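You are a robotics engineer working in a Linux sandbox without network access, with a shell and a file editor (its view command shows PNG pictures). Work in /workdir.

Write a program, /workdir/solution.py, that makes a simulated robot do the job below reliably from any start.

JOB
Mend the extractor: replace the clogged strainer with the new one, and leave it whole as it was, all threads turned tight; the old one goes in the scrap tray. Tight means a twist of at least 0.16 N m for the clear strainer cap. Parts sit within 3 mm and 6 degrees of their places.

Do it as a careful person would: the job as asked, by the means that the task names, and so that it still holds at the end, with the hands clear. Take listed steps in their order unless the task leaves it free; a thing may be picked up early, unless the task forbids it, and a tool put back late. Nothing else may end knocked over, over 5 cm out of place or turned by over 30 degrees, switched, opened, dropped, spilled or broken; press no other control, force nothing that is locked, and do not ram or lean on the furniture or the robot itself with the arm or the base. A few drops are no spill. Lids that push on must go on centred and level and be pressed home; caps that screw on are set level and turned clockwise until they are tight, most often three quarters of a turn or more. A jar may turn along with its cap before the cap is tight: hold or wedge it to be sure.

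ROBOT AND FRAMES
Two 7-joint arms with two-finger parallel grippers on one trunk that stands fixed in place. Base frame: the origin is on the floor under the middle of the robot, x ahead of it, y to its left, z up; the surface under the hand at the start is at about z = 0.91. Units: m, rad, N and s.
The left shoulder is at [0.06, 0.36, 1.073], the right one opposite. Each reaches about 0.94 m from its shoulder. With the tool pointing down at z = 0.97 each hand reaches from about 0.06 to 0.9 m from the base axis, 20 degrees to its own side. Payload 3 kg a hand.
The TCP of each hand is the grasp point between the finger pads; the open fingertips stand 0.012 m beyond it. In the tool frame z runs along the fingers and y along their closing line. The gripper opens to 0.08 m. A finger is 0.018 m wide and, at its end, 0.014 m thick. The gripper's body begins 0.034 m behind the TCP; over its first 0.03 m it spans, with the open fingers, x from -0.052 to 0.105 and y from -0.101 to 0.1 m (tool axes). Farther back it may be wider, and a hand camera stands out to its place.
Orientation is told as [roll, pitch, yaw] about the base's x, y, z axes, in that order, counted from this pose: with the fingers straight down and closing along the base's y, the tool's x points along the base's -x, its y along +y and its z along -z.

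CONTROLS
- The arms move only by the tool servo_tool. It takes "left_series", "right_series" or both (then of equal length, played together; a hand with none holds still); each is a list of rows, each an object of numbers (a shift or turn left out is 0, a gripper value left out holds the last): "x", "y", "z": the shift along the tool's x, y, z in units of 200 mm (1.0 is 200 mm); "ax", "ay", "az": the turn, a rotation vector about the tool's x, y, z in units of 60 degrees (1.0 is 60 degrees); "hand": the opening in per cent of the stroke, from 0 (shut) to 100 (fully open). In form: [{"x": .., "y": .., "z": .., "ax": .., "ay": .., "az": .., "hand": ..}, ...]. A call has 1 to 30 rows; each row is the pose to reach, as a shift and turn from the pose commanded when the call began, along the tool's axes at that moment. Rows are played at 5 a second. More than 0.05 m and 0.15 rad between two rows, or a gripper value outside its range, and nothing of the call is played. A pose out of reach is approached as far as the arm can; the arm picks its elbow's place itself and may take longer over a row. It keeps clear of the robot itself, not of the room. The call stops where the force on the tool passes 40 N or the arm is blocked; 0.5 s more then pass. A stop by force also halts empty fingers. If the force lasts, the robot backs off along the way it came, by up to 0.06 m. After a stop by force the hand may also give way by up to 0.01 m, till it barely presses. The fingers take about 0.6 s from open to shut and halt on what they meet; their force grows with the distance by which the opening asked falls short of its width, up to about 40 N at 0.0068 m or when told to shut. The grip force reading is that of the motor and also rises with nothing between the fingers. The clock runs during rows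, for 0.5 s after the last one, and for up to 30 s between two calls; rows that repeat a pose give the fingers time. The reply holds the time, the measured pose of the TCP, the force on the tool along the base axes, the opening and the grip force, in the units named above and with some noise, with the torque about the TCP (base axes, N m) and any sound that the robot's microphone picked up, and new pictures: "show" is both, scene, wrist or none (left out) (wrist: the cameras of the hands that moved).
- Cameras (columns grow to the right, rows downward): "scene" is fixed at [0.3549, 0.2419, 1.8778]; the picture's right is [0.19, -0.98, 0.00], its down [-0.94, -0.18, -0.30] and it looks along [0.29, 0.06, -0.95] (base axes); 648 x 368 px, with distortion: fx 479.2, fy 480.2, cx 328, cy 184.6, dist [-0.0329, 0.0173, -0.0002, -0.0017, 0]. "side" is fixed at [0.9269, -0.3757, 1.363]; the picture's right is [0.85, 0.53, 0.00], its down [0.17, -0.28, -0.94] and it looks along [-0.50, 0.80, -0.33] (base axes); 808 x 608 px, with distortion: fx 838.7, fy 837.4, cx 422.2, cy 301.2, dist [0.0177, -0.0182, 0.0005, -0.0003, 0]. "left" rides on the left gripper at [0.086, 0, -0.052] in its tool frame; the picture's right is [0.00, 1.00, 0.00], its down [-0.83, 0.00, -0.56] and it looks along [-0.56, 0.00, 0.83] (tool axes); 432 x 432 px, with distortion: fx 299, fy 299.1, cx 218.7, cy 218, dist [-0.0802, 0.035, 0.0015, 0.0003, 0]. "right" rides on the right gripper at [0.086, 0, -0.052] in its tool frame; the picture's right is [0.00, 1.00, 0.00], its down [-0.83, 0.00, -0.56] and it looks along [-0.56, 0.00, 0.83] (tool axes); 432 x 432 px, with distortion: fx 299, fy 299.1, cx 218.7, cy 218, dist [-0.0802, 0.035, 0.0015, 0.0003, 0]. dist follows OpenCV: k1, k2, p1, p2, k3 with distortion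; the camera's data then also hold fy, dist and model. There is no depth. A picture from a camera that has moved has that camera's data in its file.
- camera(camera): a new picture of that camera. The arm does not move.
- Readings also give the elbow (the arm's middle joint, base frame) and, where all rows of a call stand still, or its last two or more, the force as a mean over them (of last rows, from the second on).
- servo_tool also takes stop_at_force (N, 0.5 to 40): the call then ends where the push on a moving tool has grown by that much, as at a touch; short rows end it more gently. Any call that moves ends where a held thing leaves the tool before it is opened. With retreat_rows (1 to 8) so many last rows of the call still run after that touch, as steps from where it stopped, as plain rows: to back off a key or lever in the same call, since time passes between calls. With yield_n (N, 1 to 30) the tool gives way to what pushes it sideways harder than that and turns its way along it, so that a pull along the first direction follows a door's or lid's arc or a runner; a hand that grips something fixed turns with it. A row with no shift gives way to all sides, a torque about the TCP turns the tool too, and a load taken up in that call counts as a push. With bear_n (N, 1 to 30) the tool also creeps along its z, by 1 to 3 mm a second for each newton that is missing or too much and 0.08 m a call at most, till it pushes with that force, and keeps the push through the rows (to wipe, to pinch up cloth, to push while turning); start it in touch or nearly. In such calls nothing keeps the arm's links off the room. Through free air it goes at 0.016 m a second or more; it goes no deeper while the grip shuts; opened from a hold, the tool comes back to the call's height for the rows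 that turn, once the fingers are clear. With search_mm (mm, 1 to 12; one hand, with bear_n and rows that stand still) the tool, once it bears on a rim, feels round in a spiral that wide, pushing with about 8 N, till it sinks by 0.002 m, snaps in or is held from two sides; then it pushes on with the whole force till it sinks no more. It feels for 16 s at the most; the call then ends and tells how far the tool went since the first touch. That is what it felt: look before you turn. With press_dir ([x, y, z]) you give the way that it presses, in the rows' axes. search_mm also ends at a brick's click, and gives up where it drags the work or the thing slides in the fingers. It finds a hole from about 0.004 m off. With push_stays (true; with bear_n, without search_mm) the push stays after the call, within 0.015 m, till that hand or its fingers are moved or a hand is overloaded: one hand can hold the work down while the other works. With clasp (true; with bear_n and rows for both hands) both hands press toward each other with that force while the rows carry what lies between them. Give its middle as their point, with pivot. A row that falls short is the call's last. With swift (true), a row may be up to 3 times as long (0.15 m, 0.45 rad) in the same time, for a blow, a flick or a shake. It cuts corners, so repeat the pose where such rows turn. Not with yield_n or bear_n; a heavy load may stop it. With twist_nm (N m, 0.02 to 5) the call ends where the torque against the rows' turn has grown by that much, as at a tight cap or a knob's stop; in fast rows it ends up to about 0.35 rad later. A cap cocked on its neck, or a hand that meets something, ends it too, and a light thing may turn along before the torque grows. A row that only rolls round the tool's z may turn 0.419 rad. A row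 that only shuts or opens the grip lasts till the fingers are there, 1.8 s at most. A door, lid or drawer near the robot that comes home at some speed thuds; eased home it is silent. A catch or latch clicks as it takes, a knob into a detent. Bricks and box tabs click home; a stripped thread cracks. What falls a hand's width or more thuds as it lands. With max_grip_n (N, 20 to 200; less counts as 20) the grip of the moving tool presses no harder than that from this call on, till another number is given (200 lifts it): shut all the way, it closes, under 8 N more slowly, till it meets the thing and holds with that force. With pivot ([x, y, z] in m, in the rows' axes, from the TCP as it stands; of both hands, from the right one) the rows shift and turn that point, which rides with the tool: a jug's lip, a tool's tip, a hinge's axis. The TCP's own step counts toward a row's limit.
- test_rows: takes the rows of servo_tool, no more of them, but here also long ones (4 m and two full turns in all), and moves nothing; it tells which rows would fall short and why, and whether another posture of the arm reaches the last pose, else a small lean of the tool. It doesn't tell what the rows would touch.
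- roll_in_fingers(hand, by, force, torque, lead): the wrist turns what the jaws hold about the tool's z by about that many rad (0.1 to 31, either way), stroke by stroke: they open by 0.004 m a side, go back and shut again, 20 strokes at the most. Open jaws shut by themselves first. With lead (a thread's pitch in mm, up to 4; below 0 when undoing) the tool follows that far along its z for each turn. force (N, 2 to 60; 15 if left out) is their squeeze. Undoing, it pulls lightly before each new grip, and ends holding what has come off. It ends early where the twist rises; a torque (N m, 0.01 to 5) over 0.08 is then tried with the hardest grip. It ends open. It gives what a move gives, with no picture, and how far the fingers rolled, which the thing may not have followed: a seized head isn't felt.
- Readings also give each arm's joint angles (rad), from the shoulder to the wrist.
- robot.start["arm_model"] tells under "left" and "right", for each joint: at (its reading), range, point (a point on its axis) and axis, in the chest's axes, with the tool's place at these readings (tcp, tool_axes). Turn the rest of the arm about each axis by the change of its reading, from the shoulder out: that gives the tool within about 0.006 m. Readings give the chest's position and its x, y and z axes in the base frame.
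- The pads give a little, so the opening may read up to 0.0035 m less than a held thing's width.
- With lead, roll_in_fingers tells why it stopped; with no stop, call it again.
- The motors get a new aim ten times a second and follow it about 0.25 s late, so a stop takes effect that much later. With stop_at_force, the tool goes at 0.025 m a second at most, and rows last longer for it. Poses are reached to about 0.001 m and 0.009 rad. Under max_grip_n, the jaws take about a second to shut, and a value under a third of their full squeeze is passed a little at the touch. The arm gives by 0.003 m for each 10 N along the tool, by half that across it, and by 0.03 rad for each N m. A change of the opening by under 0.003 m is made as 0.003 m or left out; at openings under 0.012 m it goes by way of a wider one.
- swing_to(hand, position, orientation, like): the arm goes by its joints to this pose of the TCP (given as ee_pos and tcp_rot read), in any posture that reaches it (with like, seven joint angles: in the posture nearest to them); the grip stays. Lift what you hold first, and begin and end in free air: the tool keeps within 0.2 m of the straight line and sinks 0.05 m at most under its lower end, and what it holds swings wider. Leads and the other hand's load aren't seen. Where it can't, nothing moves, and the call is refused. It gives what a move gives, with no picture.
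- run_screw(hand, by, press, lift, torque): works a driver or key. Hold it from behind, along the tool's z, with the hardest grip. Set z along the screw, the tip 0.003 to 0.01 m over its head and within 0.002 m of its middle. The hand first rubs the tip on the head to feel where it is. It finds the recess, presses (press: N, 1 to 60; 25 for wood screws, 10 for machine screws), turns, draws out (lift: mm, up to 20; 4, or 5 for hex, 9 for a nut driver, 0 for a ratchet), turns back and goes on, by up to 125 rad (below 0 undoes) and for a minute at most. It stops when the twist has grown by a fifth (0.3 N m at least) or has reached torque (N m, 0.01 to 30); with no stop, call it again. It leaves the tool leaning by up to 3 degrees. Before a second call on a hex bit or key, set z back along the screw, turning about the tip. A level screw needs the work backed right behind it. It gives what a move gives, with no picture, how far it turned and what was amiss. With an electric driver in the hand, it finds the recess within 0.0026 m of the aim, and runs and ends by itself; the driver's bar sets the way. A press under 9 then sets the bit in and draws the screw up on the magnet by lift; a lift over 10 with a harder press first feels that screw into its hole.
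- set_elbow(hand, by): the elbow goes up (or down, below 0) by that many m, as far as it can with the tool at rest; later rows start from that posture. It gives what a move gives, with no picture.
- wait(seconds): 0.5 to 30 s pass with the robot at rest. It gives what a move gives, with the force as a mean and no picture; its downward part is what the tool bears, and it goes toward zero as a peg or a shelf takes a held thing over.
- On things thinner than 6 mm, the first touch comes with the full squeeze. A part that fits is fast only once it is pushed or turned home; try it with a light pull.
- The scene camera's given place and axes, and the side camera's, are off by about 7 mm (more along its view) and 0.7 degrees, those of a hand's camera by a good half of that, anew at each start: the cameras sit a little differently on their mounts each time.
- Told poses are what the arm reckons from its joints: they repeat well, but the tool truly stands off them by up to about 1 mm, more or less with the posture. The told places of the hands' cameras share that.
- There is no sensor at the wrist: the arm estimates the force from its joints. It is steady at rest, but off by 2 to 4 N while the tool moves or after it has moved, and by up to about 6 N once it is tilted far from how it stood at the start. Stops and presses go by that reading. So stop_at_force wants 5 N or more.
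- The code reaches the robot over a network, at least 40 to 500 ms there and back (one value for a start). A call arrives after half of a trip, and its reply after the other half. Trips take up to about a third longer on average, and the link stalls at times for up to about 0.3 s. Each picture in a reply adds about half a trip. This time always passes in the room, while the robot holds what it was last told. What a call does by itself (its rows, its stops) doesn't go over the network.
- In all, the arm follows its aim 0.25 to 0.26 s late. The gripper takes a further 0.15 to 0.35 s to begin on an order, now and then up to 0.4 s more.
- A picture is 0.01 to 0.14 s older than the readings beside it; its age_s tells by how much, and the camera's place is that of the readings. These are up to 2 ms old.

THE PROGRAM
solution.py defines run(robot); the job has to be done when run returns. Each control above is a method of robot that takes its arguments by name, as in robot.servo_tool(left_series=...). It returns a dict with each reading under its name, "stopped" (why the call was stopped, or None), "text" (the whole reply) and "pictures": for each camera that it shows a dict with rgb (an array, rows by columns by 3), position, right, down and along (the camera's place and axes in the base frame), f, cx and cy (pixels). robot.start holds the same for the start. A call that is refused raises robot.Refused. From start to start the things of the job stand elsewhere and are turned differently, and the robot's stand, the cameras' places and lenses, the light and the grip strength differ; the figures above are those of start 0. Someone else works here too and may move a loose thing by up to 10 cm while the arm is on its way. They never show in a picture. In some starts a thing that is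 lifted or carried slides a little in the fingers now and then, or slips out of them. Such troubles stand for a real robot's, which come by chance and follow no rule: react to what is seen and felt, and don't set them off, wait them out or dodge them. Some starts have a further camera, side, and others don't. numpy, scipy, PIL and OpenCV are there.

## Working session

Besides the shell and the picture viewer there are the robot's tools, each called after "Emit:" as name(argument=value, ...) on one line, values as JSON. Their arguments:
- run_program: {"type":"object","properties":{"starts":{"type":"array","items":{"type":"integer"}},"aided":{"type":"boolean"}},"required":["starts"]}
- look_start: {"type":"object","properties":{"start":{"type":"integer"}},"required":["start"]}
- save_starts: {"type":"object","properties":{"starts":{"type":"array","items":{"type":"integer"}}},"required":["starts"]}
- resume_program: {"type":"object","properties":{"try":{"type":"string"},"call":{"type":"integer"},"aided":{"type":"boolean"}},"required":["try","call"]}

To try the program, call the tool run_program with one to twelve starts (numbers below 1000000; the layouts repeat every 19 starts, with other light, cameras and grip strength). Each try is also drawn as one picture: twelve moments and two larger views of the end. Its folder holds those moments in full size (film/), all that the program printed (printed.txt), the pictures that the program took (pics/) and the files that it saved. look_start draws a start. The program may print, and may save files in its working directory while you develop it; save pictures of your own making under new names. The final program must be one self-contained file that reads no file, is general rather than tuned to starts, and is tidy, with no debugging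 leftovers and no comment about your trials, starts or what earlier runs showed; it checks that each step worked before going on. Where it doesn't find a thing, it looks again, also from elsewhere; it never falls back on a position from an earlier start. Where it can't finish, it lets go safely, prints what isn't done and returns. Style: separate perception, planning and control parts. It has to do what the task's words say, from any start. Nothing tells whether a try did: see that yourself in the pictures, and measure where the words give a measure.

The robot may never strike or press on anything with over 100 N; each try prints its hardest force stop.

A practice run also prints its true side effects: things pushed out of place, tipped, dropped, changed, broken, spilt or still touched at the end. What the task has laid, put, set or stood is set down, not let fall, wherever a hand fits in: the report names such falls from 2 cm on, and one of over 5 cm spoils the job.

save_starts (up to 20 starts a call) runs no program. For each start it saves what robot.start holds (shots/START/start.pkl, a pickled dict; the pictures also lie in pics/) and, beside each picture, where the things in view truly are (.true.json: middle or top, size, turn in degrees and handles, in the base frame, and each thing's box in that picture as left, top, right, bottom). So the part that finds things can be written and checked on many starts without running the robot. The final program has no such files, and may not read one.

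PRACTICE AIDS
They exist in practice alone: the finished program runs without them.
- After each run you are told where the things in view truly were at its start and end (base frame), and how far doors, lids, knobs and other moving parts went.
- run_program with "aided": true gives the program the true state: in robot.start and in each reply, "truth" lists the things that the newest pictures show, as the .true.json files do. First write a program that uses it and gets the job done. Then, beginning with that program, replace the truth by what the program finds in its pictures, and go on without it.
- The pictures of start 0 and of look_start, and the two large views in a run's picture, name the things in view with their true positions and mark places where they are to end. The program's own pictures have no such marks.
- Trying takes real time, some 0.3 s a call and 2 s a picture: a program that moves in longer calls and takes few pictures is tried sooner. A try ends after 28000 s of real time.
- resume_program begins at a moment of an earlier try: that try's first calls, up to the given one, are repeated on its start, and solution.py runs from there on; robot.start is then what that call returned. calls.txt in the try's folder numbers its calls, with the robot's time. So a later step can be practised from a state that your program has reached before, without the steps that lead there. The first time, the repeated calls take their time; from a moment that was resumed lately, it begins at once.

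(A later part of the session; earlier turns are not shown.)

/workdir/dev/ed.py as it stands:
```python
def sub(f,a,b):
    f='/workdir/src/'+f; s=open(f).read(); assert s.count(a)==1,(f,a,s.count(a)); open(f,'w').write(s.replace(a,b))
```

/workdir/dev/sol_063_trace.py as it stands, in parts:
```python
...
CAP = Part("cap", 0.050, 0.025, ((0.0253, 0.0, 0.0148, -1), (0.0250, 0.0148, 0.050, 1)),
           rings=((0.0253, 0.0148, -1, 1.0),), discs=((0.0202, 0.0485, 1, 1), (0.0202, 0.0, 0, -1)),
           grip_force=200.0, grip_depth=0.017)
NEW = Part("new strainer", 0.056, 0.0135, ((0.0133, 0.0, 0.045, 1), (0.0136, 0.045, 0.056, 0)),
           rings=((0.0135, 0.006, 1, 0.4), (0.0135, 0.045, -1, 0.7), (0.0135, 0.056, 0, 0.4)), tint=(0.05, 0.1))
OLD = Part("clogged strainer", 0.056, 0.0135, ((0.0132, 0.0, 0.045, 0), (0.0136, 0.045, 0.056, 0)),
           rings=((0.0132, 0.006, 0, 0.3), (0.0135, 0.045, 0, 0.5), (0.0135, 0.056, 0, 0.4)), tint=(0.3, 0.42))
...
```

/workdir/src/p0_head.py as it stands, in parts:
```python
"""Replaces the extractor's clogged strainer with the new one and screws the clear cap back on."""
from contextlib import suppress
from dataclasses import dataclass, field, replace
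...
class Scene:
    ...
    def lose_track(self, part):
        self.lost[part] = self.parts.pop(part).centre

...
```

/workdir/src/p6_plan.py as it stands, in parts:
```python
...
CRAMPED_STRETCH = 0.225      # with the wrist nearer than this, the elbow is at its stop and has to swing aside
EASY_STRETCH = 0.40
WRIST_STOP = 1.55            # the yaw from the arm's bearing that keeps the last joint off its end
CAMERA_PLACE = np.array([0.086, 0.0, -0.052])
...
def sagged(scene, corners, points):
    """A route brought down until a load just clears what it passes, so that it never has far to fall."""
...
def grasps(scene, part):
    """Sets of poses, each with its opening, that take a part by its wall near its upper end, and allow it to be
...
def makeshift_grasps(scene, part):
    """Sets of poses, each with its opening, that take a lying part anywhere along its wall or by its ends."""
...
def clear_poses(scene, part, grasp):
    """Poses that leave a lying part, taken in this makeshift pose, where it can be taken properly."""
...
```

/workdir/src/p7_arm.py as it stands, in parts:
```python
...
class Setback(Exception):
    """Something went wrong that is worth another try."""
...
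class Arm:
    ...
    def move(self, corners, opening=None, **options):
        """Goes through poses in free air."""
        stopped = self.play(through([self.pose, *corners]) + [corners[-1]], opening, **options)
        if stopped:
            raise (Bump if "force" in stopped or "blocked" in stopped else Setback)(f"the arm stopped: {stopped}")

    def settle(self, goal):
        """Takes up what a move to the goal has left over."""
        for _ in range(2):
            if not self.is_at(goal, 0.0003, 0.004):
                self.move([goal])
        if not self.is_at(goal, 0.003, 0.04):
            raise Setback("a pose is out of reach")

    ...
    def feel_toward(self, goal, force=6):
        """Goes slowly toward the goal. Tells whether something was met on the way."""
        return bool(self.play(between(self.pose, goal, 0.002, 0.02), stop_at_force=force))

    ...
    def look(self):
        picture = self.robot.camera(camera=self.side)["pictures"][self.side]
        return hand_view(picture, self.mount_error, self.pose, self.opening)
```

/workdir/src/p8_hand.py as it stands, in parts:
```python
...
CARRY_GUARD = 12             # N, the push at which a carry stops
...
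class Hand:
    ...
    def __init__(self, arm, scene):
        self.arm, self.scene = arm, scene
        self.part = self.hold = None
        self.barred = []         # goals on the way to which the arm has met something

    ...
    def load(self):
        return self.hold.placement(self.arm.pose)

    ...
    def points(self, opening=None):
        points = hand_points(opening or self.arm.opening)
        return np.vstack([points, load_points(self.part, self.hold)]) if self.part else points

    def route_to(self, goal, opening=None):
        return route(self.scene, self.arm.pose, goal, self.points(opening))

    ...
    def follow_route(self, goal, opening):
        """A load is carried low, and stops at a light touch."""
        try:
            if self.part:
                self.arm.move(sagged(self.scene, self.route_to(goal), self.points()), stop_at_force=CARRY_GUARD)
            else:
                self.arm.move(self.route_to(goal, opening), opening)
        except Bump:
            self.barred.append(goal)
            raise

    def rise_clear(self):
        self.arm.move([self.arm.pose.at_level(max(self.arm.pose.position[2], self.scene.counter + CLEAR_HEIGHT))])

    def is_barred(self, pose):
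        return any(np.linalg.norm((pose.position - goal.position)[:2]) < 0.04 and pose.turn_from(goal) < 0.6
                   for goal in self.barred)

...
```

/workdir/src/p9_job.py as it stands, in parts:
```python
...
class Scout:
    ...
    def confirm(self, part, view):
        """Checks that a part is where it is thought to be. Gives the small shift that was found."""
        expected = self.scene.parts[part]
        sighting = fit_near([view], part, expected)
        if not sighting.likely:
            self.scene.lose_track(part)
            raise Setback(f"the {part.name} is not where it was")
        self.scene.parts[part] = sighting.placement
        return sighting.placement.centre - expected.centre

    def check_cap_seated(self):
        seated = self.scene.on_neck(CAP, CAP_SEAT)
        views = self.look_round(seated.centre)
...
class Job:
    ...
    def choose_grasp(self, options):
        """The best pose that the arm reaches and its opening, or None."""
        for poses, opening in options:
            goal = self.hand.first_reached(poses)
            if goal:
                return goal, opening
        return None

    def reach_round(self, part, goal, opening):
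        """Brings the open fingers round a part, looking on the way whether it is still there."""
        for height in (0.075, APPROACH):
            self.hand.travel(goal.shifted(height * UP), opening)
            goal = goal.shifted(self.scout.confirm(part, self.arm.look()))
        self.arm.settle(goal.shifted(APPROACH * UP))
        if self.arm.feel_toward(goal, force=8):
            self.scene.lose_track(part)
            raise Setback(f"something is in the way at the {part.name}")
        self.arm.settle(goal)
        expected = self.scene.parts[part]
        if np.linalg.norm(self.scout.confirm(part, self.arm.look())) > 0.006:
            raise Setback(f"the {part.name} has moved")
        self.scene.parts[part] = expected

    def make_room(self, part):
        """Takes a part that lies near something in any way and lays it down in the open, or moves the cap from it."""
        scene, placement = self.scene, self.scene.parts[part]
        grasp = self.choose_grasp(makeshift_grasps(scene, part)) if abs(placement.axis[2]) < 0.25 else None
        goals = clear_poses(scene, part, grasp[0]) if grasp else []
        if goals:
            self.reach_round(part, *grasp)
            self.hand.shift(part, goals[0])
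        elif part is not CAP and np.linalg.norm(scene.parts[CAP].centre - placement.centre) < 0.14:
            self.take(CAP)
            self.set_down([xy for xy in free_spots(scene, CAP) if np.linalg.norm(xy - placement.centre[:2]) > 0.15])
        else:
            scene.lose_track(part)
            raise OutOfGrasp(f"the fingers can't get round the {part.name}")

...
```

```bash
cd /workdir; awk 'NR>=205 && NR<=265' runs/070_start667/calls.txt | cut -c1-160; cat dev/x_res.py; cat dev/x_par.py; cat mt.py
```

```text
205 372.0 s servo_tool
206 372.1 s camera
207 373.2 s servo_tool
208 374.2 s servo_tool
209 378.4 s servo_tool
210 379.4 s servo_tool
211 380.3 s servo_tool
212 380.4 s camera
213 382.2 s servo_tool
214 383.4 s servo_tool
215 385.4 s servo_tool
216 387.0 s servo_tool
217 390.1 s servo_tool
218 392.3 s wait
219 394.1 s servo_tool
220 394.3 s test_rows
221 397.9 s servo_tool
222 398.0 s camera
223 398.5 s test_rows
224 403.3 s servo_tool
225 403.4 s camera
226 403.6 s test_rows
227 407.1 s servo_tool
228 410.4 s servo_tool
229 410.5 s camera
230 410.7 s test_rows
231 413.9 s servo_tool
232 414.0 s camera
233 426.5 s test_rows
234 430.1 s servo_tool
235 430.2 s camera
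236 432.1 s servo_tool
237 432.2 s camera
238 433.3 s servo_tool
239 434.3 s servo_tool
240 438.5 s servo_tool
241 439.5 s servo_tool
242 440.4 s servo_tool
243 440.6 s camera
244 442.8 s wait
245 442.9 s test_rows
246 448.0 s servo_tool
247 448.1 s camera
248 448.5 s test_rows
249 453.3 s servo_tool
250 453.4 s camera
251 453.6 s test_rows
252 459.3 s servo_tool
253 459.4 s camera
254 459.5 s test_rows
255 463.1 s servo_tool
256 463.2 s camera
257 474.9 s test_rows
258 479.2 s servo_tool
259 479.2 s camera
260 481.2 s servo_tool
261 481.2 s camera
262 482.4 s servo_tool
263 483.4 s servo_tool
264 487.6 s servo_tool
265 488.6 s servo_tool
import re
def prepare_test(robot, job):
    sc = job.scene; log = open('/workdir/runs/%s/log.txt' % RUN).read()
    m = re.search(r'calibrate_mount  -> \[2: \[(.*?)\] S\(\S+ \[(.*?)\]', log)
    job.arm.mount_error = np.array(m.group(1).split(), float)
    sc.bare, neck, tray = pickle.load(open('/workdir/runs/%s/bare.pkl' % RUN, 'rb'))
    sc.counter = float(m.group(2).split()[2]) - .105; sc.extractor = Footprint(neck, 1.57); sc.wall = neck[1] + .168
    sc.tray = Footprint(tray, float(re.search(r'find_tray.*yaw=np.float64\(([-\d.]+)', log).group(1)))
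    sc.parts = {p: Placement(np.array(v), UP) for p, v in PARTS.items()}; sc.lost = {p: np.array(v) for p, v in LOST.items()}
    for n in ['prepare', 'take_cap_off', 'discard_old_strainer', 'insert_new_strainer'][:SKIP]: setattr(job, n, lambda: None)
RUN='068_start639'; SKIP=2; PARTS={NEW:[.309,.481,.938],CAP:[.463,.363,.935]}; LOST={OLD:[.402,.455,1.07]}
import sys,cv2,numpy as np
# usage: mt.py out cols scale files...
out,cols,sc=sys.argv[1],int(sys.argv[2]),float(sys.argv[3])
ims=[]
for f in sys.argv[4:]:
    im=cv2.imread(f); im=cv2.resize(im,None,fx=sc,fy=sc,interpolation=cv2.INTER_CUBIC if sc>1 else cv2.INTER_AREA)
    cv2.putText(im,'/'.join(f.split('/')[-3::2])[-28:],(5,16),0,0.5,(0,255,255),1); ims.append(im)
h=max(i.shape[0] for i in ims); w=max(i.shape[1] for i in ims)
ims=[cv2.copyMakeBorder(i,0,h-i.shape[0],0,w-i.shape[1],0) for i in ims]
while len(ims)%cols: ims.append(ims[0]*0)
cv2.imwrite(out,np.vstack([np.hstack(ims[k:k+cols]) for k in range(0,len(ims),cols)]))
```

```bash
cd /workdir; python3 mt.py v/a.png 3 1 runs/070_start667/pics/235_left.png runs/070_start667/pics/237_left.png runs/070_start667/pics/243_left.png; cat src/p4_find.py
```

```text
MIN_PART_SCORE = 0.4         # where a part is expected
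MIN_FOUND_SCORE = 0.47       # where it is sought
MIN_CLEAR_SCORE = 0.73       # where one picture has to do
MIN_HELD_SCORE = 0.3
LEVEL_FREEDOM = np.array([0.003, 0.003, 0.0002, 0.001, 0.001, 0.1])
UPRIGHT_FREEDOM = np.array([0.003, 0.003, 0.003, 0.001, 0.001, 0.1])
HELD_FREEDOM = np.array([0.002, 0.0003, 0.002, 0.005, 0.06, 0.005])
FULL_FREEDOM = np.array([0.003, 0.003, 0.003, 0.1, 0.1, 0.1])


@dataclass
class Sighting:
    score: float
    placement: Placement

    @property
    def likely(self):
        return self.score > MIN_PART_SCORE


def head_tint(view, part, placement):
    """The colour ratios of the part's head, on the side that faces the camera."""
    toward = view.position - placement.centre
    front = unit(toward - (toward @ placement.axis) * placement.axis)
    angles, heights = lattice(span(0.6, 0.15), part.height / 2 - 0.005 + span(0.002, 0.001)).T[..., None]
    radial = np.cos(angles) * front + np.sin(angles) * np.cross(placement.axis, front)
    pixels = view.project(placement.centre + heights * placement.axis + 0.9 * part.radius * radial)
    return -np.diff(np.log(np.median(sample(view.rgb, pixels), axis=0) + 5))


def sighting_at(views, part, centre, axis):
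    placement = Placement(centre, axis)
    if part.tint and all(np.abs(head_tint(view, part, placement) - part.tint).max() > 0.19 for view in views):
        return Sighting(0.0, placement)
    return Sighting(score_poses(views, part, centre[None], axis[None], n=FINE)[0], placement)


def fit_part(views, part, centres, axes, freedom, frame=np.eye(3)):
    """Refines the best of the given poses. `freedom` tells how far it may shift and turn in the frame's axes."""
    best = score_poses(views, part, centres, axes, blur=2.0).argmax()

    def pose_of(x):
        return centres[best] + frame @ x[:3], Rotation.from_rotvec(frame @ x[3:]).apply(axes[best])

    return sighting_at(views, part, *refine_pose(views, part, pose_of, freedom))


def fit_near(views, part, placement, reach=0.012, rise=0.0):
    """A part near a placement, whose height is known to within `rise`."""
    centres = placement.centre + lattice(span(reach, 0.002), span(reach, 0.002), span(rise, 0.003))
    return fit_part(views, part, centres, np.tile(placement.axis, (len(centres), 1)),
                    LEVEL_FREEDOM + [0, 0, rise, 0, 0, 0])


def fit_freely(views, part, placement):
    """A part near a placement that may have settled at another height or tilt. It takes several views."""
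    shifts = lattice(span(0.004, 0.002), span(0.004, 0.002), span(0.012, 0.003))
    return fit_part(views, part, placement.centre + shifts, np.tile(placement.axis, (len(shifts), 1)), FULL_FREEDOM)


def fit_held(view, part, pose, hold):
    """A part between the fingers. The farther it would have slid or swivelled, the better that has to fit."""
    expected = hold.placement(pose)

    def best_within(shift, swivel):
        slides = lattice(span(shift, 0.0015), span(shift, 0.0015), span(swivel, 0.05))
        placements = [Hold(hold.x + x, hold.z + z, hold.lean + lean).placement(pose) for x, z, lean in slides]
        return fit_part([view], part, np.array([p.centre for p in placements]),
                        np.array([p.axis for p in placements]), HELD_FREEDOM, pose.axes)

    def merit(sighting):
        return (sighting.score - 0.6 * angle_between(sighting.placement.axis, expected.axis)
                - 12 * np.linalg.norm(sighting.placement.centre - expected.centre))

    return max((best_within(*reach) for reach in ((0, 0), (0.003, 0), (0.006, 0.15), (0.012, 0.4))), key=merit)


def busy_places(views, part, scene, xy):
    """Those of the places that some view shows and that no view shows as plain."""
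    shown, plain = np.zeros(len(xy), bool), np.zeros(len(xy), bool)
    centres = at_height(xy, scene.level(xy) + 0.02)
    for view in views:
        gx, gy = gradients(view, 2.0)
        to_edge = ndimage.distance_transform_edt((gx * gx + gy * gy).sum(-1) < 0.1 ** 2).astype(np.float32)
        pixels = view.project(centres)
        metres = sample(to_edge, pixels) / view.focal[0] * np.linalg.norm(centres - view.position, axis=1)
        shown |= view.shows(pixels)
        plain |= view.shows(pixels) & (metres > part.radius + 0.006)
    return xy[shown & ~plain]


def resting_poses(part, scene, xy, upright):
    """The poses in which a part can rest at these places, or only the upright ones."""
    axes = UP[None] if upright else np.vstack([UP, -UP, heading(np.arange(16) * np.pi / 8)])
    axes, xy = np.tile(axes, (len(xy), 1)), np.repeat(xy, len(axes), 0)
    return at_height(xy, scene.level(xy) + part.rest_height(np.arccos(axes[:, 2]))), axes


def neck_poses(part, scene, xy):
    """The upright poses of a part in or on the neck, if that is among the places."""
    if not (np.linalg.norm(xy - scene.extractor.xy, axis=1) < 0.01).any():
        return [], []
    offsets = lattice(span(0.006, 0.003), span(0.006, 0.003), np.arange(0, NECK_TOP - DECK + 0.001, 0.002))
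    return scene.on_neck(part, DECK).centre + offsets, np.tile(UP, (len(offsets), 1))


def leaning_poses(part, scene, xy):
    """Random poses of a part that is propped on the neck, the extractor's body or the tray."""
    random = np.random.default_rng(0)
    beside = np.array([scene.level(xy + offset) for offset in lattice(span(0.025, 0.025), span(0.025, 0.025))])
    xy = xy[(beside > scene.counter).any(0)]
    xy = np.repeat(xy, min(120, 50000 // max(len(xy), 1)), 0)
    axes = unit(random.normal(size=(len(xy), 3)) + 0.8 * UP)
    heights = scene.level(xy) + part.rest_height(np.arccos(axes[:, 2])) + random.uniform(0, 0.028, len(xy))
    return at_height(xy, heights), axes


def distinct_best(scores, centres, axes, count):
    """The numbers of the best poses that differ from one another."""
    left, chosen = np.argsort(-scores)[:3000], []
    while len(left) and len(chosen) < count:
        chosen.append(left[0])
        left = left[(np.linalg.norm(centres[left] - centres[left[0]], axis=1) > 0.012)
                    | (axes[left] @ axes[left[0]] < 0.85)]
    return chosen


def best_sightings(views, part, centres, axes, freedom):
    """Narrows many rough poses down to a few fitted ones."""
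    if not len(centres):
        return []
    random = np.random.default_rng(0)
    chosen = distinct_best(score_poses(views, part, centres, axes, blur=2.5), centres, axes, 40)
    centres, axes = centres[chosen], axes[chosen]
    for blur, scale in ((2.5, 1.0), (2.0, 0.7), (1.5, 0.4), (1.0, 0.25)):
        steps = random.normal(size=(len(centres), 60, 6)) * freedom * scale
        steps[:, 0] = 0
        tried = centres[:, None] + steps[..., :3], unit(axes[:, None] + np.cross(steps[..., 3:], axes[:, None]))
        scores = score_poses(views, part, *(values.reshape(-1, 3) for values in tried), blur).reshape(len(centres), -1)
        centres, axes = (values[np.arange(len(scores)), scores.argmax(1)] for values in tried)
    return [fit_part(views, part, centres[[i]], axes[[i]], freedom)
            for i in distinct_best(scores.max(1), centres, axes, 8)]


def search_part(views, part, scene, around, reach, upright=False):
    """Likely sightings of a part within reach of a place, the best first. Leaning takes several views to tell."""
    xy = busy_places(views, part, scene, lattice(span(reach, 0.004), span(reach, 0.004)) + around[:2])
    sightings = best_sightings(views, part, *resting_poses(part, scene, xy, upright), LEVEL_FREEDOM)
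    if len(views) > 1 and not upright:
        sightings += best_sightings(views, part, *neck_poses(part, scene, xy), UPRIGHT_FREEDOM)
        leaning = best_sightings(views, part, *leaning_poses(part, scene, xy), FULL_FREEDOM)
        sightings += [replace(sighting, score=sighting.score - 0.04) for sighting in leaning]
    return sorted((one for one in sightings if one.score > MIN_FOUND_SCORE), key=lambda one: -one.score)


def hold_differs(part, hold, other):
    """Whether two holds differ by more than one picture can be wrong."""
    foot_shift = other.x - hold.x - (other.lean - hold.lean) * part.height / 2
    return abs(foot_shift) > 0.0013 or abs(other.z - hold.z) > 0.0025 or abs(other.lean - hold.lean) > 0.05[ WARN:0@0.013] global loadsave.cpp:275 findDecoder imread_('runs/070_start667/pics/237_left.png'): can't open/read file: check file path/integrity
Traceback (most recent call last):
  File "/workdir/mt.py", line 6, in <module>
    im=cv2.imread(f); im=cv2.resize(im,None,fx=sc,fy=sc,interpolation=cv2.INTER_CUBIC if sc>1 else cv2.INTER_AREA)
                         ~~~~~~~~~~^^^^^^^^^^^^^^^^^^^^^^^^^^^^^^^^^^^^^^^^^^^^^^^^^^^^^^^^^^^^^^^^^^^^^^^^^^^^^^^
cv2.error: OpenCV(4.12.0) /io/opencv/modules/imgproc/src/resize.cpp:4208: error: (-215:Assertion failed) !ssize.empty() in function 'resize'
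```

View /workdir/v/a.png

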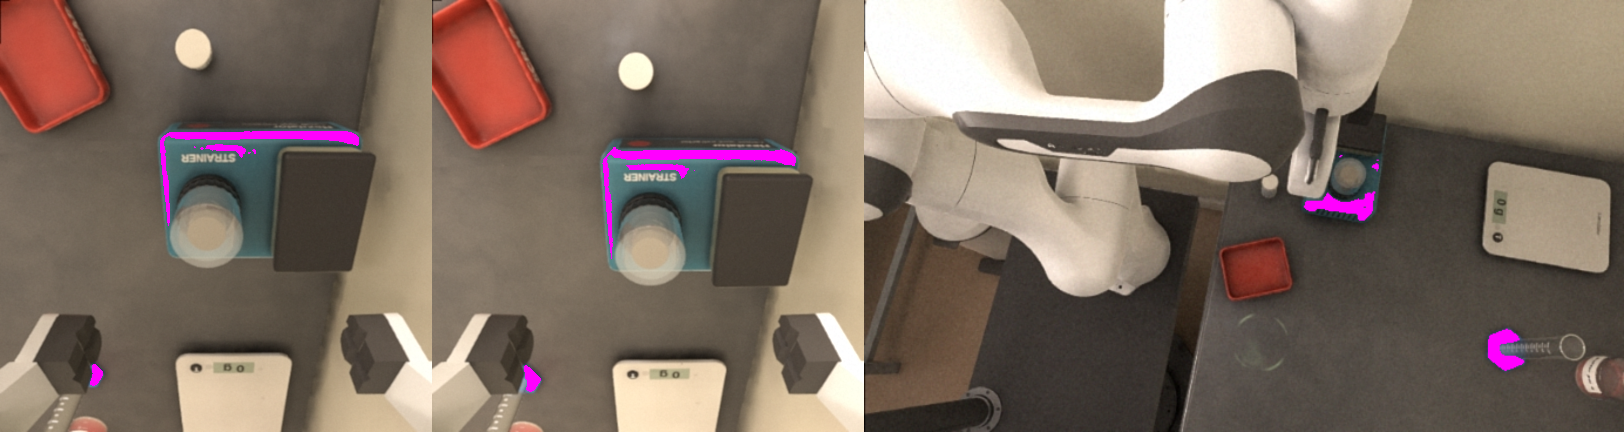

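```bash
cd /workdir; ls runs/070_start667/pics/*left.png | tail -70 | head -30 | xargs -n1 basename | tr '\n' ' '; python3 - <<'E'
import glob,json,numpy as np
for f in sorted(glob.glob('runs/070_start667/pics/2[2-6]*_left.json')):
    d=json.load(open(f)); print(f[-13:], np.round(d['position'],3))
E
```

```text
286_left.png 290_left.png 293_left.png 296_left.png 300_left.png 302_left.png 308_left.png 312_left.png 315_left.png 319_left.png 322_left.png 325_left.png 327_left.png 334_left.png 338_left.png 341_left.png 344_left.png 347_left.png 351_left.png 353_left.png 359_left.png 363_left.png 366_left.png 370_left.png 373_left.png 376_left.png 378_left.png 384_left.png 389_left.png 392_left.png 224_left.json [0.596 0.181 1.054]
227_left.json [0.595 0.179 1.043]
233_left.json [0.596 0.179 1.007]
235_left.json [0.596 0.179 1.062]
240_left.json [0.397 0.373 1.08 ]
242_left.json [0.398 0.374 1.041]
249_left.json [0.399 0.375 1.008]
259_left.json [0.409 0.263 1.298]
263_left.json [0.542 0.491 1.164]
267_left.json [0.413 0.359 1.09 ]
```

```bash
cd /workdir; python3 - <<'E'
import glob,json,numpy as np
for f in sorted(glob.glob('runs/070_start667/pics/2[6-9]*_left.json')):
    d=json.load(open(f)); print(f[-13:], np.round(d['position'],3))
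E
```

```text
263_left.json [0.542 0.491 1.164]
267_left.json [0.413 0.359 1.09 ]
270_left.json [0.451 0.21  1.095]
274_left.json [0.504 0.244 1.054]
276_left.json [0.504 0.243 1.013]
282_left.json [0.504 0.243 0.978]
286_left.json [0.409 0.262 1.298]
290_left.json [0.556 0.485 1.14 ]
293_left.json [0.45  0.321 1.108]
296_left.json [0.44  0.127 1.042]
```

```bash
cd /workdir; python3 mt.py v/a.png 3 1 runs/070_start667/pics/274_left.png runs/070_start667/pics/276_left.png runs/070_start667/pics/282_left.png
```

```text
(no output)
```

View /workdir/v/a.png

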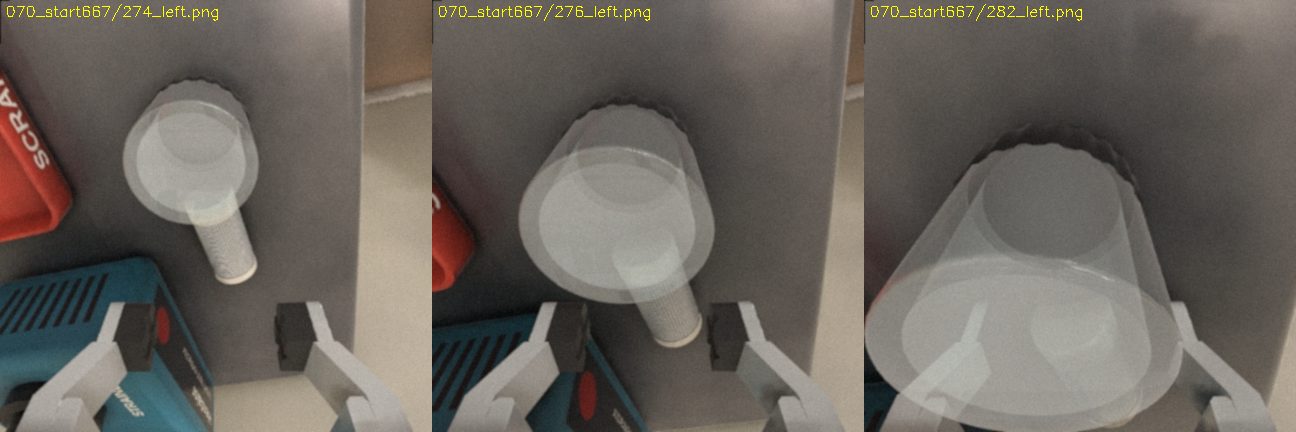

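```bash
cd /workdir; cat dev/trace.py; grep -h unwind runs/07*/log.txt runs/06[789]*/log.txt | cut -c1-170 | awk '{k=$0; sub(/^ *[0-9.]+/,"",k); if(k!=p) print; p=k}' | head -70
```

```text
import sys, time, traceback, pickle, functools
np.set_printoptions(precision=4, suppress=True, linewidth=200)
LOG = open('log.txt', 'w', buffering=1)
STATE = {}; ELB = []
def note(*a): print('%6.1f' % STATE['job'].arm.readings.get('clock', 0), *a, file=LOG)
def brief(v):
    if isinstance(v, Sighting): return 'S(%.2f %s tilt %.0f az %.0f)' % (v.score, v.placement.centre, np.degrees(v.placement.tilt), np.degrees(v.placement.azimuth))
    if isinstance(v, Pose): return 'P(%s y%.2f p%.2f)' % (v.position, v.yaw, v.pitch)
    if isinstance(v, Part): return v.name
    if isinstance(v, View): return 'view'
    if isinstance(v, (list, tuple)): return '[%d: %s]' % (len(v), ' '.join(brief(x) for x in v[:2]))
    if isinstance(v, float): return '%.4f' % v
    return str(v)[:90] if isinstance(v, (np.ndarray, str, bool, int, Footprint)) or v is None else ''
def traced(f, name, extra=None):
    @functools.wraps(f)
    def g(*a, **k):
        t = time.time()
        try: r = f(*a, **k)
        except Setback as e:
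            note(name, 'SETBACK', e); raise
        note(name, ' '.join(brief(x) for x in a if isinstance(x, Part)), '->', brief(r), extra(a[0]) if extra else '', '(%.0fs)' % (time.time() - t)); return r
    return g
def hs(h):
    a = h.arm
    return '| %s w %.4f F %s Tz %.2f %s' % (brief(a.pose), a.opening, a.reading('contact_force').round(1), a.reading('ft_torque')[2], 'hold %.4f %.4f %.3f foot %.4f' % (h.hold.x, h.hold.z, h.hold.lean, h.foot_height) if h.part else '')
for n in ('find_extractor', 'set_down_poses', 'find_tray', 'fit_near', 'fit_held', 'fit_freely', 'search_part', 'calibrate_mount', 'turn_extractor', 'free_spots'):
    globals()[n] = traced(globals()[n], n)
for n in ('first_reached', 'grip', 'release', 'check_hold', 'lift', 'lower', 'feel_for_opening', 'cap_is_free', 'start_thread', 'nip_up', 'regrip_cap', 'recover', 'shift', 'let_go_below'):
    setattr(Hand, n, traced(getattr(Hand, n), n, hs))
_play = Arm.play
def play(self, poses, opening=None, **k):
    r = _play(self, poses, opening, **k)
    if self.side == 'left': ELB.append(np.r_[self.reading('elbow')[1] - STATE['job'].scene.wall, self.reading('joint angles')[[0, 2, 6]]])
    heard = [l for l in self.readings['text'].split('\n') if l.startswith('heard')]
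    if r or heard: note('  stop', r, heard, brief(self.pose), self.reading('contact_force'))
    if len(poses) == 1 and STATE['job'].hand.part is CAP and abs(self.pose.position[2] - 1.035) < .004: print('%.2f' % self.reading('ft_torque')[2], end=' ', file=LOG)
    return r
Arm.play = play
_unwind = Arm.wind_to
class Spy:
    def __init__(self, arm): self.arm, self.real, self.Refused = arm, arm.robot, arm.robot.Refused
    def swing_to(self, **k):
        r = self.real.swing_to(**k)
        note('  unwind', self.arm.reading('joint angles').round(2), '->', np.round(r['left_joint angles'], 2), brief(self.arm.pose), r['stopped']); return r
def unwind(self, w):
    spy = self.robot = Spy(self)
    try: _unwind(self, w)
    finally: self.robot = spy.real
Arm.wind_to = unwind
def run(robot):
    job = STATE['job'] = Job(robot)
    if 'prepare_test' in globals(): prepare_test(robot, job)
    t = time.time()
    try: job.run()
    except SystemExit: pass
    except Exception:
        traceback.print_exc(file=LOG); print(traceback.format_exc()[-600:])
    note('elbow-wall, j1, j3, j7: min', np.nanmin(np.where(np.isfinite(ELB), ELB, np.nan), 0), 'max', np.max(ELB, 0))
    if job.scene.bare: pickle.dump((job.scene.bare, job.scene.extractor.xy, job.scene.tray.xy), open('bare.pkl', 'wb'))
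    note('end', '%.0fs real' % (time.time() - t))
   8.4   unwind [ 0.12  0.05 -0.18  1.74 -0.    1.5  -0.06] -> [-0.28  0.05  0.23  1.74 -0.02  1.5  -0.05] P([0.6061 0.3963 1.1645] y0.00 p0.15) None
 635.1   unwind [-0.05  0.04 -0.01  1.87  0.01  1.24  1.08] -> [-0.45  0.04  0.39  1.87 -0.01  1.24  1.09] P([0.6297 0.3925 1.1292] y1.14 p0.01) None
  27.4   unwind [ 0.19  0.41 -0.31  1.38  0.13  1.38  1.72] -> [-0.14  0.39  0.12  1.38 -0.05  1.37  1.81] P([0.736  0.3966 1.1302] y1.84 p0.00) None
   8.2   unwind [ 0.1   0.03 -0.15  1.77 -0.    1.5  -0.05] -> [ 0.1   0.03 -0.15  1.77 -0.    1.5  -0.05] P([0.5987 0.3881 1.1644] y-0.00 p0.15) None
   9.8   unwind [ 0.1   0.03 -0.15  1.77 -0.    1.5  -0.05] -> [ 0.1   0.03 -0.15  1.77 -0.    1.5  -0.05] P([0.5988 0.3881 1.1643] y-0.00 p0.15) None
 365.0   unwind [ 0.4   0.1  -0.22  1.8  -0.    1.23  1.18] -> [-0.05  0.1   0.25  1.8  -0.05  1.24  1.22] P([0.6427 0.2518 1.1297] y1.00 p-0.02) None
  28.7   unwind [ 0.2   0.58 -0.37  1.12  0.2   1.47  1.7 ] -> [-0.09  0.56  0.08  1.12 -0.04  1.47  1.82] P([0.7751 0.3902 1.1303] y1.84 p0.00) None
   7.7   unwind [-0.21 -0.53 -0.1   2.32 -0.1   1.49 -0.29] -> [-0.63 -0.54  0.23  2.32  0.06  1.49 -0.45] P([0.3998 0.4908 1.1651] y-0.00 p0.15) None
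 234.9   unwind [-0.48 -1.14  0.4   2.73  0.36  1.51 -0.12] -> [-0.73 -1.26  0.54  2.71  0.52  1.62 -0.31] P([0.3109 0.3373 1.1278] y0.20 p-0.02) None
 305.8   unwind [-0.63 -0.85  0.19  2.69  0.05  1.13 -2.62] -> [-0.92 -0.93  0.43  2.68  0.29  1.17 -2.82] P([0.3589 0.5058 1.1296] y-2.10 p0.20) None
 307.2   unwind [-0.92 -0.93  0.43  2.68  0.29  1.17 -2.82] -> [-0.97 -0.94  0.46  2.68  0.32  1.18 -2.85] P([0.3586 0.5059 1.1297] y-2.10 p0.20) None
 350.9   unwind [-0.53 -1.08  0.09  2.75  0.07  1.46 -2.59] -> [-0.76 -1.11  0.24  2.75  0.22  1.49 -2.76] P([0.2808 0.4562 1.1286] y-2.10 p0.00) None
 352.1   unwind [-0.76 -1.11  0.24  2.75  0.22  1.49 -2.76] -> [-0.91 -1.15  0.34  2.74  0.31  1.53 -2.88] P([0.2809 0.456  1.1289] y-2.10 p0.00) None
 353.3   unwind [-0.91 -1.15  0.34  2.74  0.31  1.53 -2.88] -> [-1.   -1.18  0.4   2.74  0.36  1.56 -2.94] P([0.281  0.4559 1.1289] y-2.10 p0.00) None
 354.4   unwind [-1.   -1.18  0.4   2.74  0.36  1.56 -2.94] -> [-1.05 -1.2   0.43  2.73  0.39  1.57 -2.98] P([0.2807 0.4561 1.1289] y-2.10 p0.00) None
 355.4   unwind [-1.05 -1.2   0.43  2.73  0.39  1.57 -2.98] -> [-1.08 -1.21  0.44  2.73  0.41  1.59 -3.  ] P([0.2806 0.4563 1.1289] y-2.10 p0.00) None
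 356.4   unwind [-1.08 -1.21  0.44  2.73  0.41  1.59 -3.  ] -> [-1.09 -1.22  0.45  2.73  0.42  1.59 -3.02] P([0.2806 0.4561 1.1289] y-2.10 p0.00) None
 365.5   unwind [-1.48 -0.96  0.31  2.65  0.54  1.84 -2.51] -> [-1.6  -0.99  0.39  2.64  0.58  1.89 -2.59] P([0.2401 0.5059 1.1292] y-1.20 p-0.49) None
 366.6   unwind [-1.6  -0.99  0.39  2.64  0.58  1.89 -2.59] -> [-1.67 -1.01  0.44  2.63  0.6   1.92 -2.63] P([0.2401 0.5059 1.1293] y-1.20 p-0.50) None
 367.6   unwind [-1.67 -1.01  0.44  2.63  0.6   1.92 -2.63] -> [-1.7  -1.03  0.45  2.63  0.61  1.94 -2.65] P([0.2396 0.506  1.1293] y-1.20 p-0.50) None
 398.1   unwind [-1.66 -1.22  0.82  2.47  0.45  2.1  -0.67] -> [-1.31 -0.94  0.65  2.5   0.34  1.96 -0.35] P([0.2738 0.4387 1.1292] y0.62 p0.50) None
 399.6   unwind [-1.31 -0.94  0.65  2.5   0.34  1.96 -0.35] -> [-0.99 -0.8   0.43  2.52  0.24  1.88 -0.13] P([0.2736 0.4391 1.1296] y0.62 p0.50) None
 215.6   unwind [-0.19 -1.05  0.2   2.73  0.18  1.45  0.09] -> [-0.56 -1.16  0.44  2.71  0.41  1.55 -0.18] P([0.3111 0.3381 1.1297] y0.21 p-0.00) None
 217.0   unwind [-0.56 -1.16  0.44  2.71  0.41  1.55 -0.18] -> [-0.73 -1.24  0.53  2.7   0.5   1.62 -0.3 ] P([0.3115 0.3381 1.1297] y0.21 p-0.00) None
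 279.4   unwind [-0.62 -0.91  0.18  2.72  0.04  1.16 -2.61] -> [-0.83 -0.95  0.34  2.71  0.2   1.17 -2.76] P([0.3432 0.505  1.1292] y-2.10 p0.20) None
 280.5   unwind [-0.83 -0.95  0.34  2.71  0.2   1.17 -2.76] -> [-0.93 -0.98  0.42  2.71  0.28  1.2  -2.84] P([0.344  0.5042 1.129 ] y-2.10 p0.20) None
 281.5   unwind [-0.93 -0.98  0.42  2.71  0.28  1.2  -2.84] -> [-0.98 -1.    0.45  2.7   0.32  1.21 -2.87] P([0.3434 0.5047 1.1293] y-2.10 p0.20) None
 390.5   unwind [-0.12 -0.92 -0.23  2.71 -0.35  1.22 -2.27] -> [-0.43 -0.89  0.01  2.72 -0.12  1.16 -2.48] P([0.3426 0.5055 1.1295] y-2.10 p0.20) None
 391.7   unwind [-0.43 -0.89  0.01  2.72 -0.12  1.16 -2.48] -> [-0.79 -0.94  0.31  2.72  0.17  1.17 -2.74] P([0.3427 0.5056 1.1294] y-2.10 p0.20) None
 393.1   unwind [-0.79 -0.94  0.31  2.72  0.17  1.17 -2.74] -> [-0.92 -0.98  0.4   2.71  0.27  1.19 -2.83] P([0.3428 0.5052 1.1291] y-2.10 p0.20) None
 394.0   unwind [-0.92 -0.98  0.4   2.71  0.27  1.19 -2.83] -> [-0.97 -1.    0.44  2.71  0.32  1.21 -2.87] P([0.3424 0.5056 1.1303] y-2.10 p0.20) None
 394.9   unwind [-0.97 -1.    0.44  2.71  0.32  1.21 -2.87] -> [-1.   -1.01  0.47  2.7   0.34  1.22 -2.89] P([0.3424 0.5055 1.1298] y-2.10 p0.20) None
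 440.7   unwind [-0.96 -1.44  0.87  2.68  0.48  1.42  0.89] -> [-0.61 -1.12  0.68  2.71  0.13  1.29  1.25] P([0.3531 0.3747 1.1291] y1.50 p-0.50) None
 442.0   unwind [-0.61 -1.12  0.68  2.71  0.13  1.29  1.25] -> [-0.38 -0.98  0.5   2.71 -0.08  1.28  1.45] P([0.353  0.3744 1.129 ] y1.50 p-0.50) None
 443.1   unwind [-0.38 -0.98  0.5   2.71 -0.08  1.28  1.45] -> [-0.23 -0.92  0.39  2.7  -0.2   1.3   1.57] P([0.3529 0.375  1.1288] y1.50 p-0.50) None
 526.9   unwind [ 0.66 -1.17 -0.57  2.59 -0.71  1.72 -1.25] -> [ 0.31 -1.02 -0.39  2.62 -0.52  1.53 -1.46] P([0.3277 0.4692 1.1533] y-1.60 p0.20) None
 528.2   unwind [ 0.31 -1.02 -0.39  2.62 -0.52  1.53 -1.46] -> [-0.11 -0.94 -0.11  2.64 -0.29  1.4  -1.73] P([0.328  0.4687 1.1531] y-1.59 p0.20) None
 529.7   unwind [-0.11 -0.94 -0.11  2.64 -0.29  1.4  -1.73] -> [-0.37 -0.93  0.08  2.65 -0.13  1.36 -1.89] P([0.3275 0.4693 1.1532] y-1.59 p0.20) None
 561.6   unwind [ 0.12 -0.98 -0.41  2.69 -0.51  1.3  -2.12] -> [-0.21 -0.9  -0.16  2.71 -0.28  1.19 -2.33] P([0.3432 0.5047 1.1296] y-2.10 p0.20) None
 562.9   unwind [-0.21 -0.9  -0.16  2.71 -0.28  1.19 -2.33] -> [-0.5  -0.9   0.07  2.72 -0.06  1.16 -2.52] P([0.3433 0.5046 1.1299] y-2.10 p0.20) None
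 564.1   unwind [-0.5  -0.9   0.07  2.72 -0.06  1.16 -2.52] -> [-0.8  -0.94  0.32  2.71  0.18  1.17 -2.74] P([0.3432 0.5043 1.1301] y-2.10 p0.20) None
 565.4   unwind [-0.8  -0.94  0.32  2.71  0.18  1.17 -2.74] -> [-0.91 -0.98  0.4   2.71  0.27  1.19 -2.82] P([0.343  0.5045 1.1297] y-2.10 p0.20) None
 566.3   unwind [-0.91 -0.98  0.4   2.71  0.27  1.19 -2.82] -> [-0.98 -1.    0.45  2.7   0.33  1.21 -2.87] P([0.3429 0.5046 1.1299] y-2.10 p0.20) None
 609.2   unwind [-0.96 -1.44  0.87  2.68  0.48  1.43  0.89] -> [-0.61 -1.12  0.67  2.7   0.13  1.3   1.25] P([0.3534 0.373  1.1295] y1.50 p-0.50) None
 610.6   unwind [-0.61 -1.12  0.67  2.7   0.13  1.3   1.25] -> [-0.37 -0.98  0.5   2.7  -0.08  1.29  1.46] P([0.3533 0.3734 1.13  ] y1.50 p-0.49) None
 611.7   unwind [-0.37 -0.98  0.5   2.7  -0.08  1.29  1.46] -> [-0.23 -0.92  0.39  2.7  -0.19  1.31  1.57] P([0.3528 0.3731 1.1293] y1.50 p-0.49) None
  11.7   unwind [ 0.16 -0.57 -0.43  2.42 -0.23  1.26 -1.42] -> [-0.16 -0.52 -0.15  2.43 -0.07  1.23 -1.57] P([0.4305 0.4901 1.13  ] y-1.29 p-0.01) None
  30.6   unwind [-0.86 -0.58  0.44  2.42  0.25  1.26  1.28] -> [-0.52 -0.52  0.16  2.43  0.09  1.23  1.42] P([0.4303 0.4902 1.1303] y1.84 p0.00) None
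 234.7   unwind [-0.07 -1.05  0.12  2.74  0.1   1.43  0.18] -> [-0.39 -1.12  0.34  2.73  0.3   1.49 -0.06] P([0.3099 0.3381 1.1301] y0.20 p-0.02) None
 236.1   unwind [-0.39 -1.12  0.34  2.73  0.3   1.49 -0.06] -> [-0.57 -1.18  0.45  2.72  0.41  1.55 -0.19] P([0.3097 0.3378 1.1305] y0.20 p-0.02) None
 237.2   unwind [-0.57 -1.18  0.45  2.72  0.41  1.55 -0.19] -> [-0.74 -1.26  0.54  2.7   0.52  1.62 -0.32] P([0.3097 0.3381 1.1306] y0.20 p-0.02) None
 308.1   unwind [-1.5  -0.98  0.86  2.43  0.74  1.45 -0.78] -> [-1.12 -0.72  0.63  2.46  0.46  1.25 -0.53] P([0.4285 0.4918 1.1306] y0.20 p-0.08) None
 309.6   unwind [-1.12 -0.72  0.63  2.46  0.46  1.25 -0.53] -> [-0.72 -0.6   0.32  2.48  0.22  1.17 -0.32] P([0.4288 0.4913 1.1305] y0.20 p-0.08) None
 311.1   unwind [-0.72 -0.6   0.32  2.48  0.22  1.17 -0.32] -> [-0.47 -0.57  0.11  2.49  0.08  1.15 -0.2 ] P([0.4286 0.4914 1.1306] y0.21 p-0.08) None
 318.2   unwind [-0.57 -0.55  0.48  2.39  0.26  1.25  1.06] -> [-0.18 -0.49  0.14  2.4   0.07  1.22  1.22] P([0.4639 0.3647 1.1308] y1.30 p-0.00) None
  53.6   unwind [-0.84 -0.56  0.42  2.42  0.24  1.26  0.94] -> [-0.48 -0.52  0.11  2.43  0.06  1.23  1.1 ] P([0.4315 0.4923 1.1306] y1.50 p0.00) None
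 256.6   unwind [-0.02 -1.02  0.07  2.73  0.06  1.43  0.22] -> [-0.38 -1.08  0.33  2.71  0.29  1.49 -0.04] P([0.3138 0.3379 1.1301] y0.20 p0.00) None
 258.3   unwind [-0.38 -1.08  0.33  2.71  0.29  1.49 -0.04] -> [-0.56 -1.14  0.44  2.7   0.4   1.54 -0.17] P([0.314  0.3374 1.131 ] y0.20 p0.00) None
 259.7   unwind [-0.56 -1.14  0.44  2.7   0.4   1.54 -0.17] -> [-0.73 -1.22  0.54  2.69  0.5   1.62 -0.3 ] P([0.3137 0.3376 1.1308] y0.20 p0.00) None
 336.9   unwind [-1.48 -0.96  0.86  2.43  0.72  1.42 -0.76] -> [-1.12 -0.72  0.64  2.46  0.46  1.24 -0.53] P([0.4316 0.4928 1.1308] y0.20 p-0.08) None
 338.6   unwind [-1.12 -0.72  0.64  2.46  0.46  1.24 -0.53] -> [-0.72 -0.6   0.32  2.48  0.21  1.16 -0.32] P([0.4316 0.493  1.1309] y0.20 p-0.08) None
 340.3   unwind [-0.72 -0.6   0.32  2.48  0.21  1.16 -0.32] -> [-0.47 -0.57  0.11  2.48  0.07  1.14 -0.2 ] P([0.4316 0.4924 1.131 ] y0.20 p-0.08) None
 348.4   unwind [-0.58 -0.52  0.48  2.38  0.25  1.25  1.06] -> [-0.16 -0.47  0.12  2.39  0.06  1.22  1.23] P([0.4704 0.3676 1.1303] y1.30 p0.00) None
 589.2   unwind [ 0.26 -0.53 -0.55  2.35 -0.28  1.27 -2.23] -> [-0.11 -0.46 -0.24  2.36 -0.1   1.23 -2.38] P([0.4445 0.5153 1.1346] y-2.09 p-0.00) None
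  26.0   unwind [-0.82 -0.57  0.4   2.42  0.22  1.26  1.3 ] -> [-0.52 -0.52  0.15  2.43  0.08  1.23  1.43] P([0.4296 0.4917 1.131 ] y1.84 p0.00) None
 222.4   unwind [-0.02 -1.04  0.08  2.74  0.07  1.44  0.21] -> [-0.37 -1.1   0.32  2.73  0.28  1.49 -0.04] P([0.3099 0.3384 1.1297] y0.20 p-0.01) None
 223.7   unwind [-0.37 -1.1   0.32  2.73  0.28  1.49 -0.04] -> [-0.68 -1.22  0.51  2.7   0.48  1.6  -0.27] P([0.3097 0.3384 1.1296] y0.20 p-0.01) None
 290.6   unwind [-1.48 -0.96  0.85  2.43  0.73  1.43 -0.78] -> [-1.12 -0.72  0.63  2.47  0.46  1.24 -0.55] P([0.4298 0.4932 1.1301] y0.19 p-0.09) None
 292.0   unwind [-1.12 -0.72  0.63  2.47  0.46  1.24 -0.55] -> [-0.72 -0.6   0.32  2.49  0.22  1.16 -0.34] P([0.4297 0.4932 1.1296] y0.19 p-0.08) None
 293.4   unwind [-0.72 -0.6   0.32  2.49  0.22  1.16 -0.34] -> [-0.47 -0.57  0.1   2.49  0.08  1.14 -0.22] P([0.4298 0.4928 1.1299] y0.19 p-0.09) None
```

```bash
cd /workdir; cat dev/ed.py; python3 - <<'E'
import sys; sys.path.insert(0,'dev')
from ed import sub
sub('p0_head.py','from contextlib import suppress','from contextlib import contextmanager, suppress')
sub('p8_hand.py','''        try:
            if self.part:
                self.arm.move(sagged(self.scene, self.route_to(goal), self.points()), stop_at_force=CARRY_GUARD)
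            else:
                self.arm.move(self.route_to(goal, opening), opening)
        except Bump:
            self.barred.append(goal)
            raise
''','''        with self.barring(goal, Bump):
            if self.part:
                self.arm.move(sagged(self.scene, self.route_to(goal), self.points()), stop_at_force=CARRY_GUARD)
            else:
                self.arm.move(self.route_to(goal, opening), opening)
''')
sub('p8_hand.py','''    def is_barred(self, pose):''','''    @contextmanager
    def barring(self, goal, failure):
        """Keeps a goal from being chosen again after such a failure."""
        try:
            yield
        except failure:
            self.barred.append(goal)
            raise

    def is_barred(self, pose):''')
sub('p8_hand.py','''        self.barred = []         # goals on the way to which the arm has met something''','''        self.barred = []''')
sub('p9_job.py','''        if self.arm.feel_toward(goal, force=8):
            self.scene.lose_track(part)
            raise Setback(f"something is in the way at the {part.name}")
        self.arm.settle(goal)
        expected = self.scene.parts[part]
        if np.linalg.norm(self.scout.confirm(part, self.arm.look())) > 0.006:
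            raise Setback(f"the {part.name} has moved")
''','''        expected = self.scene.parts[part]
        with self.hand.barring(goal, Setback):
            if self.arm.feel_toward(goal, force=8):
                self.scene.lose_track(part)
                raise Setback(f"something is in the way at the {part.name}")
            self.arm.settle(goal)
            shift = self.scout.confirm(part, self.arm.look())
        if np.linalg.norm(shift) > 0.006:
            raise Setback(f"the {part.name} has moved")
''')
sub('p9_job.py','''        """Takes a part that lies near something in any way and lays it down in the open, or moves the cap from it."""
        scene, placement = self.scene, self.scene.parts[part]
        grasp = self.choose_grasp(makeshift_grasps(scene, part)) if abs(placement.axis[2]) < 0.25 else None
        goals = clear_poses(scene, part, grasp[0]) if grasp else []
        if goals:
            self.reach_round(part, *grasp)
            self.hand.shift(part, goals[0])
        elif part is not CAP and np.linalg.norm(scene.parts[CAP].centre - placement.centre) < 0.14:
''','''        """Moves the cap from a part, or takes a part that lies near something in any way and lays it in the open."""
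        scene, placement = self.scene, self.scene.parts[part]
        by_cap = part is not CAP and np.linalg.norm(scene.parts[CAP].centre - placement.centre) < 0.14
        grasp = self.choose_grasp(makeshift_grasps(scene, part)) if abs(placement.axis[2]) < 0.25 else None
        goals = clear_poses(scene, part, grasp[0]) if grasp else []
        if goals and not (by_cap and self.choose_grasp(grasps(scene, CAP))):
            self.reach_round(part, *grasp)
            self.hand.shift(part, goals[0])
        elif by_cap:
''')
sub('p6_plan.py','EASY_STRETCH = 0.40\n','EASY_STRETCH = 0.40          # from which on the arm moves freely\n')
open('dev/x_par.py','w').write("RUN='070_start667'; SKIP=3; PARTS={CAP:[.522,.283,.935],OLD:[.642,.252,.942]}; LOST={NEW:[.521,.39,1.0]}\n")
E
python3 build.py dev/trace.py dev/x_par.py dev/x_res.py
```

```text
def sub(f,a,b):
    f='/workdir/src/'+f; s=open(f).read(); assert s.count(a)==1,(f,a,s.count(a)); open(f,'w').write(s.replace(a,b))
1956 lines; longest 235
```

Emit:
resume_program(try="070_start667", call=219)

```text
start 667: the program ran to its end; ended at 876 s after 225 calls; force stops 0; side effects: none; picture: runs/071_start667/film.png
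truly, at the start (base frame, m): strainer middle [0.482, 0.391, 0.938], turned -5.0 degrees; clear strainer cap middle [0.63, 0.392, 1.02], turned -90.0 degrees; clogged strainer middle [0.63, 0.392, 1.013], turned -90.0 degrees; scrap top [0.645, 0.255, 0.914], turned -90.0 degrees; scrap tray middle [0.645, 0.255, 0.922], turned -90.0 degrees; dirty beaker middle [0.78, -0.09, 0.946], turned -30.0 degrees
truly, at the end (base frame, m): strainer middle [0.631, 0.393, 1.013], turned 134.0 degrees; clear strainer cap middle [0.63, 0.392, 1.02], turned -143.0 degrees; clogged strainer middle [0.642, 0.252, 0.942], turned -56.0 degrees; scrap top [0.645, 0.255, 0.914], turned -90.0 degrees; extractor middle [0.63, 0.435, 0.964], turned -90.0 degrees; scrap tray middle [0.645, 0.255, 0.922], turned -90.0 degrees; medium measuring cylinder middle [0.95, 0.18, 1.01], turned -90.0 degrees; top wide drawer middle [0.672, 0.225, 0.752], slid to 0.0 (shut 0.0, open 0.42); kitchen scale middle [1.0, 0.42, 0.919], turned -90.0 degrees
truly, parts that move: kitchen scale tare button slides from 0 (shut) to 2 (open) mm: -0 at the start, -0 to -0 on the way, -0 at the end; top wide drawer slides from 0 (shut) to 420 (open) mm: 0 at the start, 0 to 0 on the way, 0 at the end; middle wide drawer slides from 0 (shut) to 420 (open) mm: 0 at the start, 0 to 0 on the way, 0 at the end
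Setback: room had to be made round the new strainer.
Setback: the new strainer has to be taken anew.
Setback: the new strainer has to be taken anew.
The extractor is mended.
```

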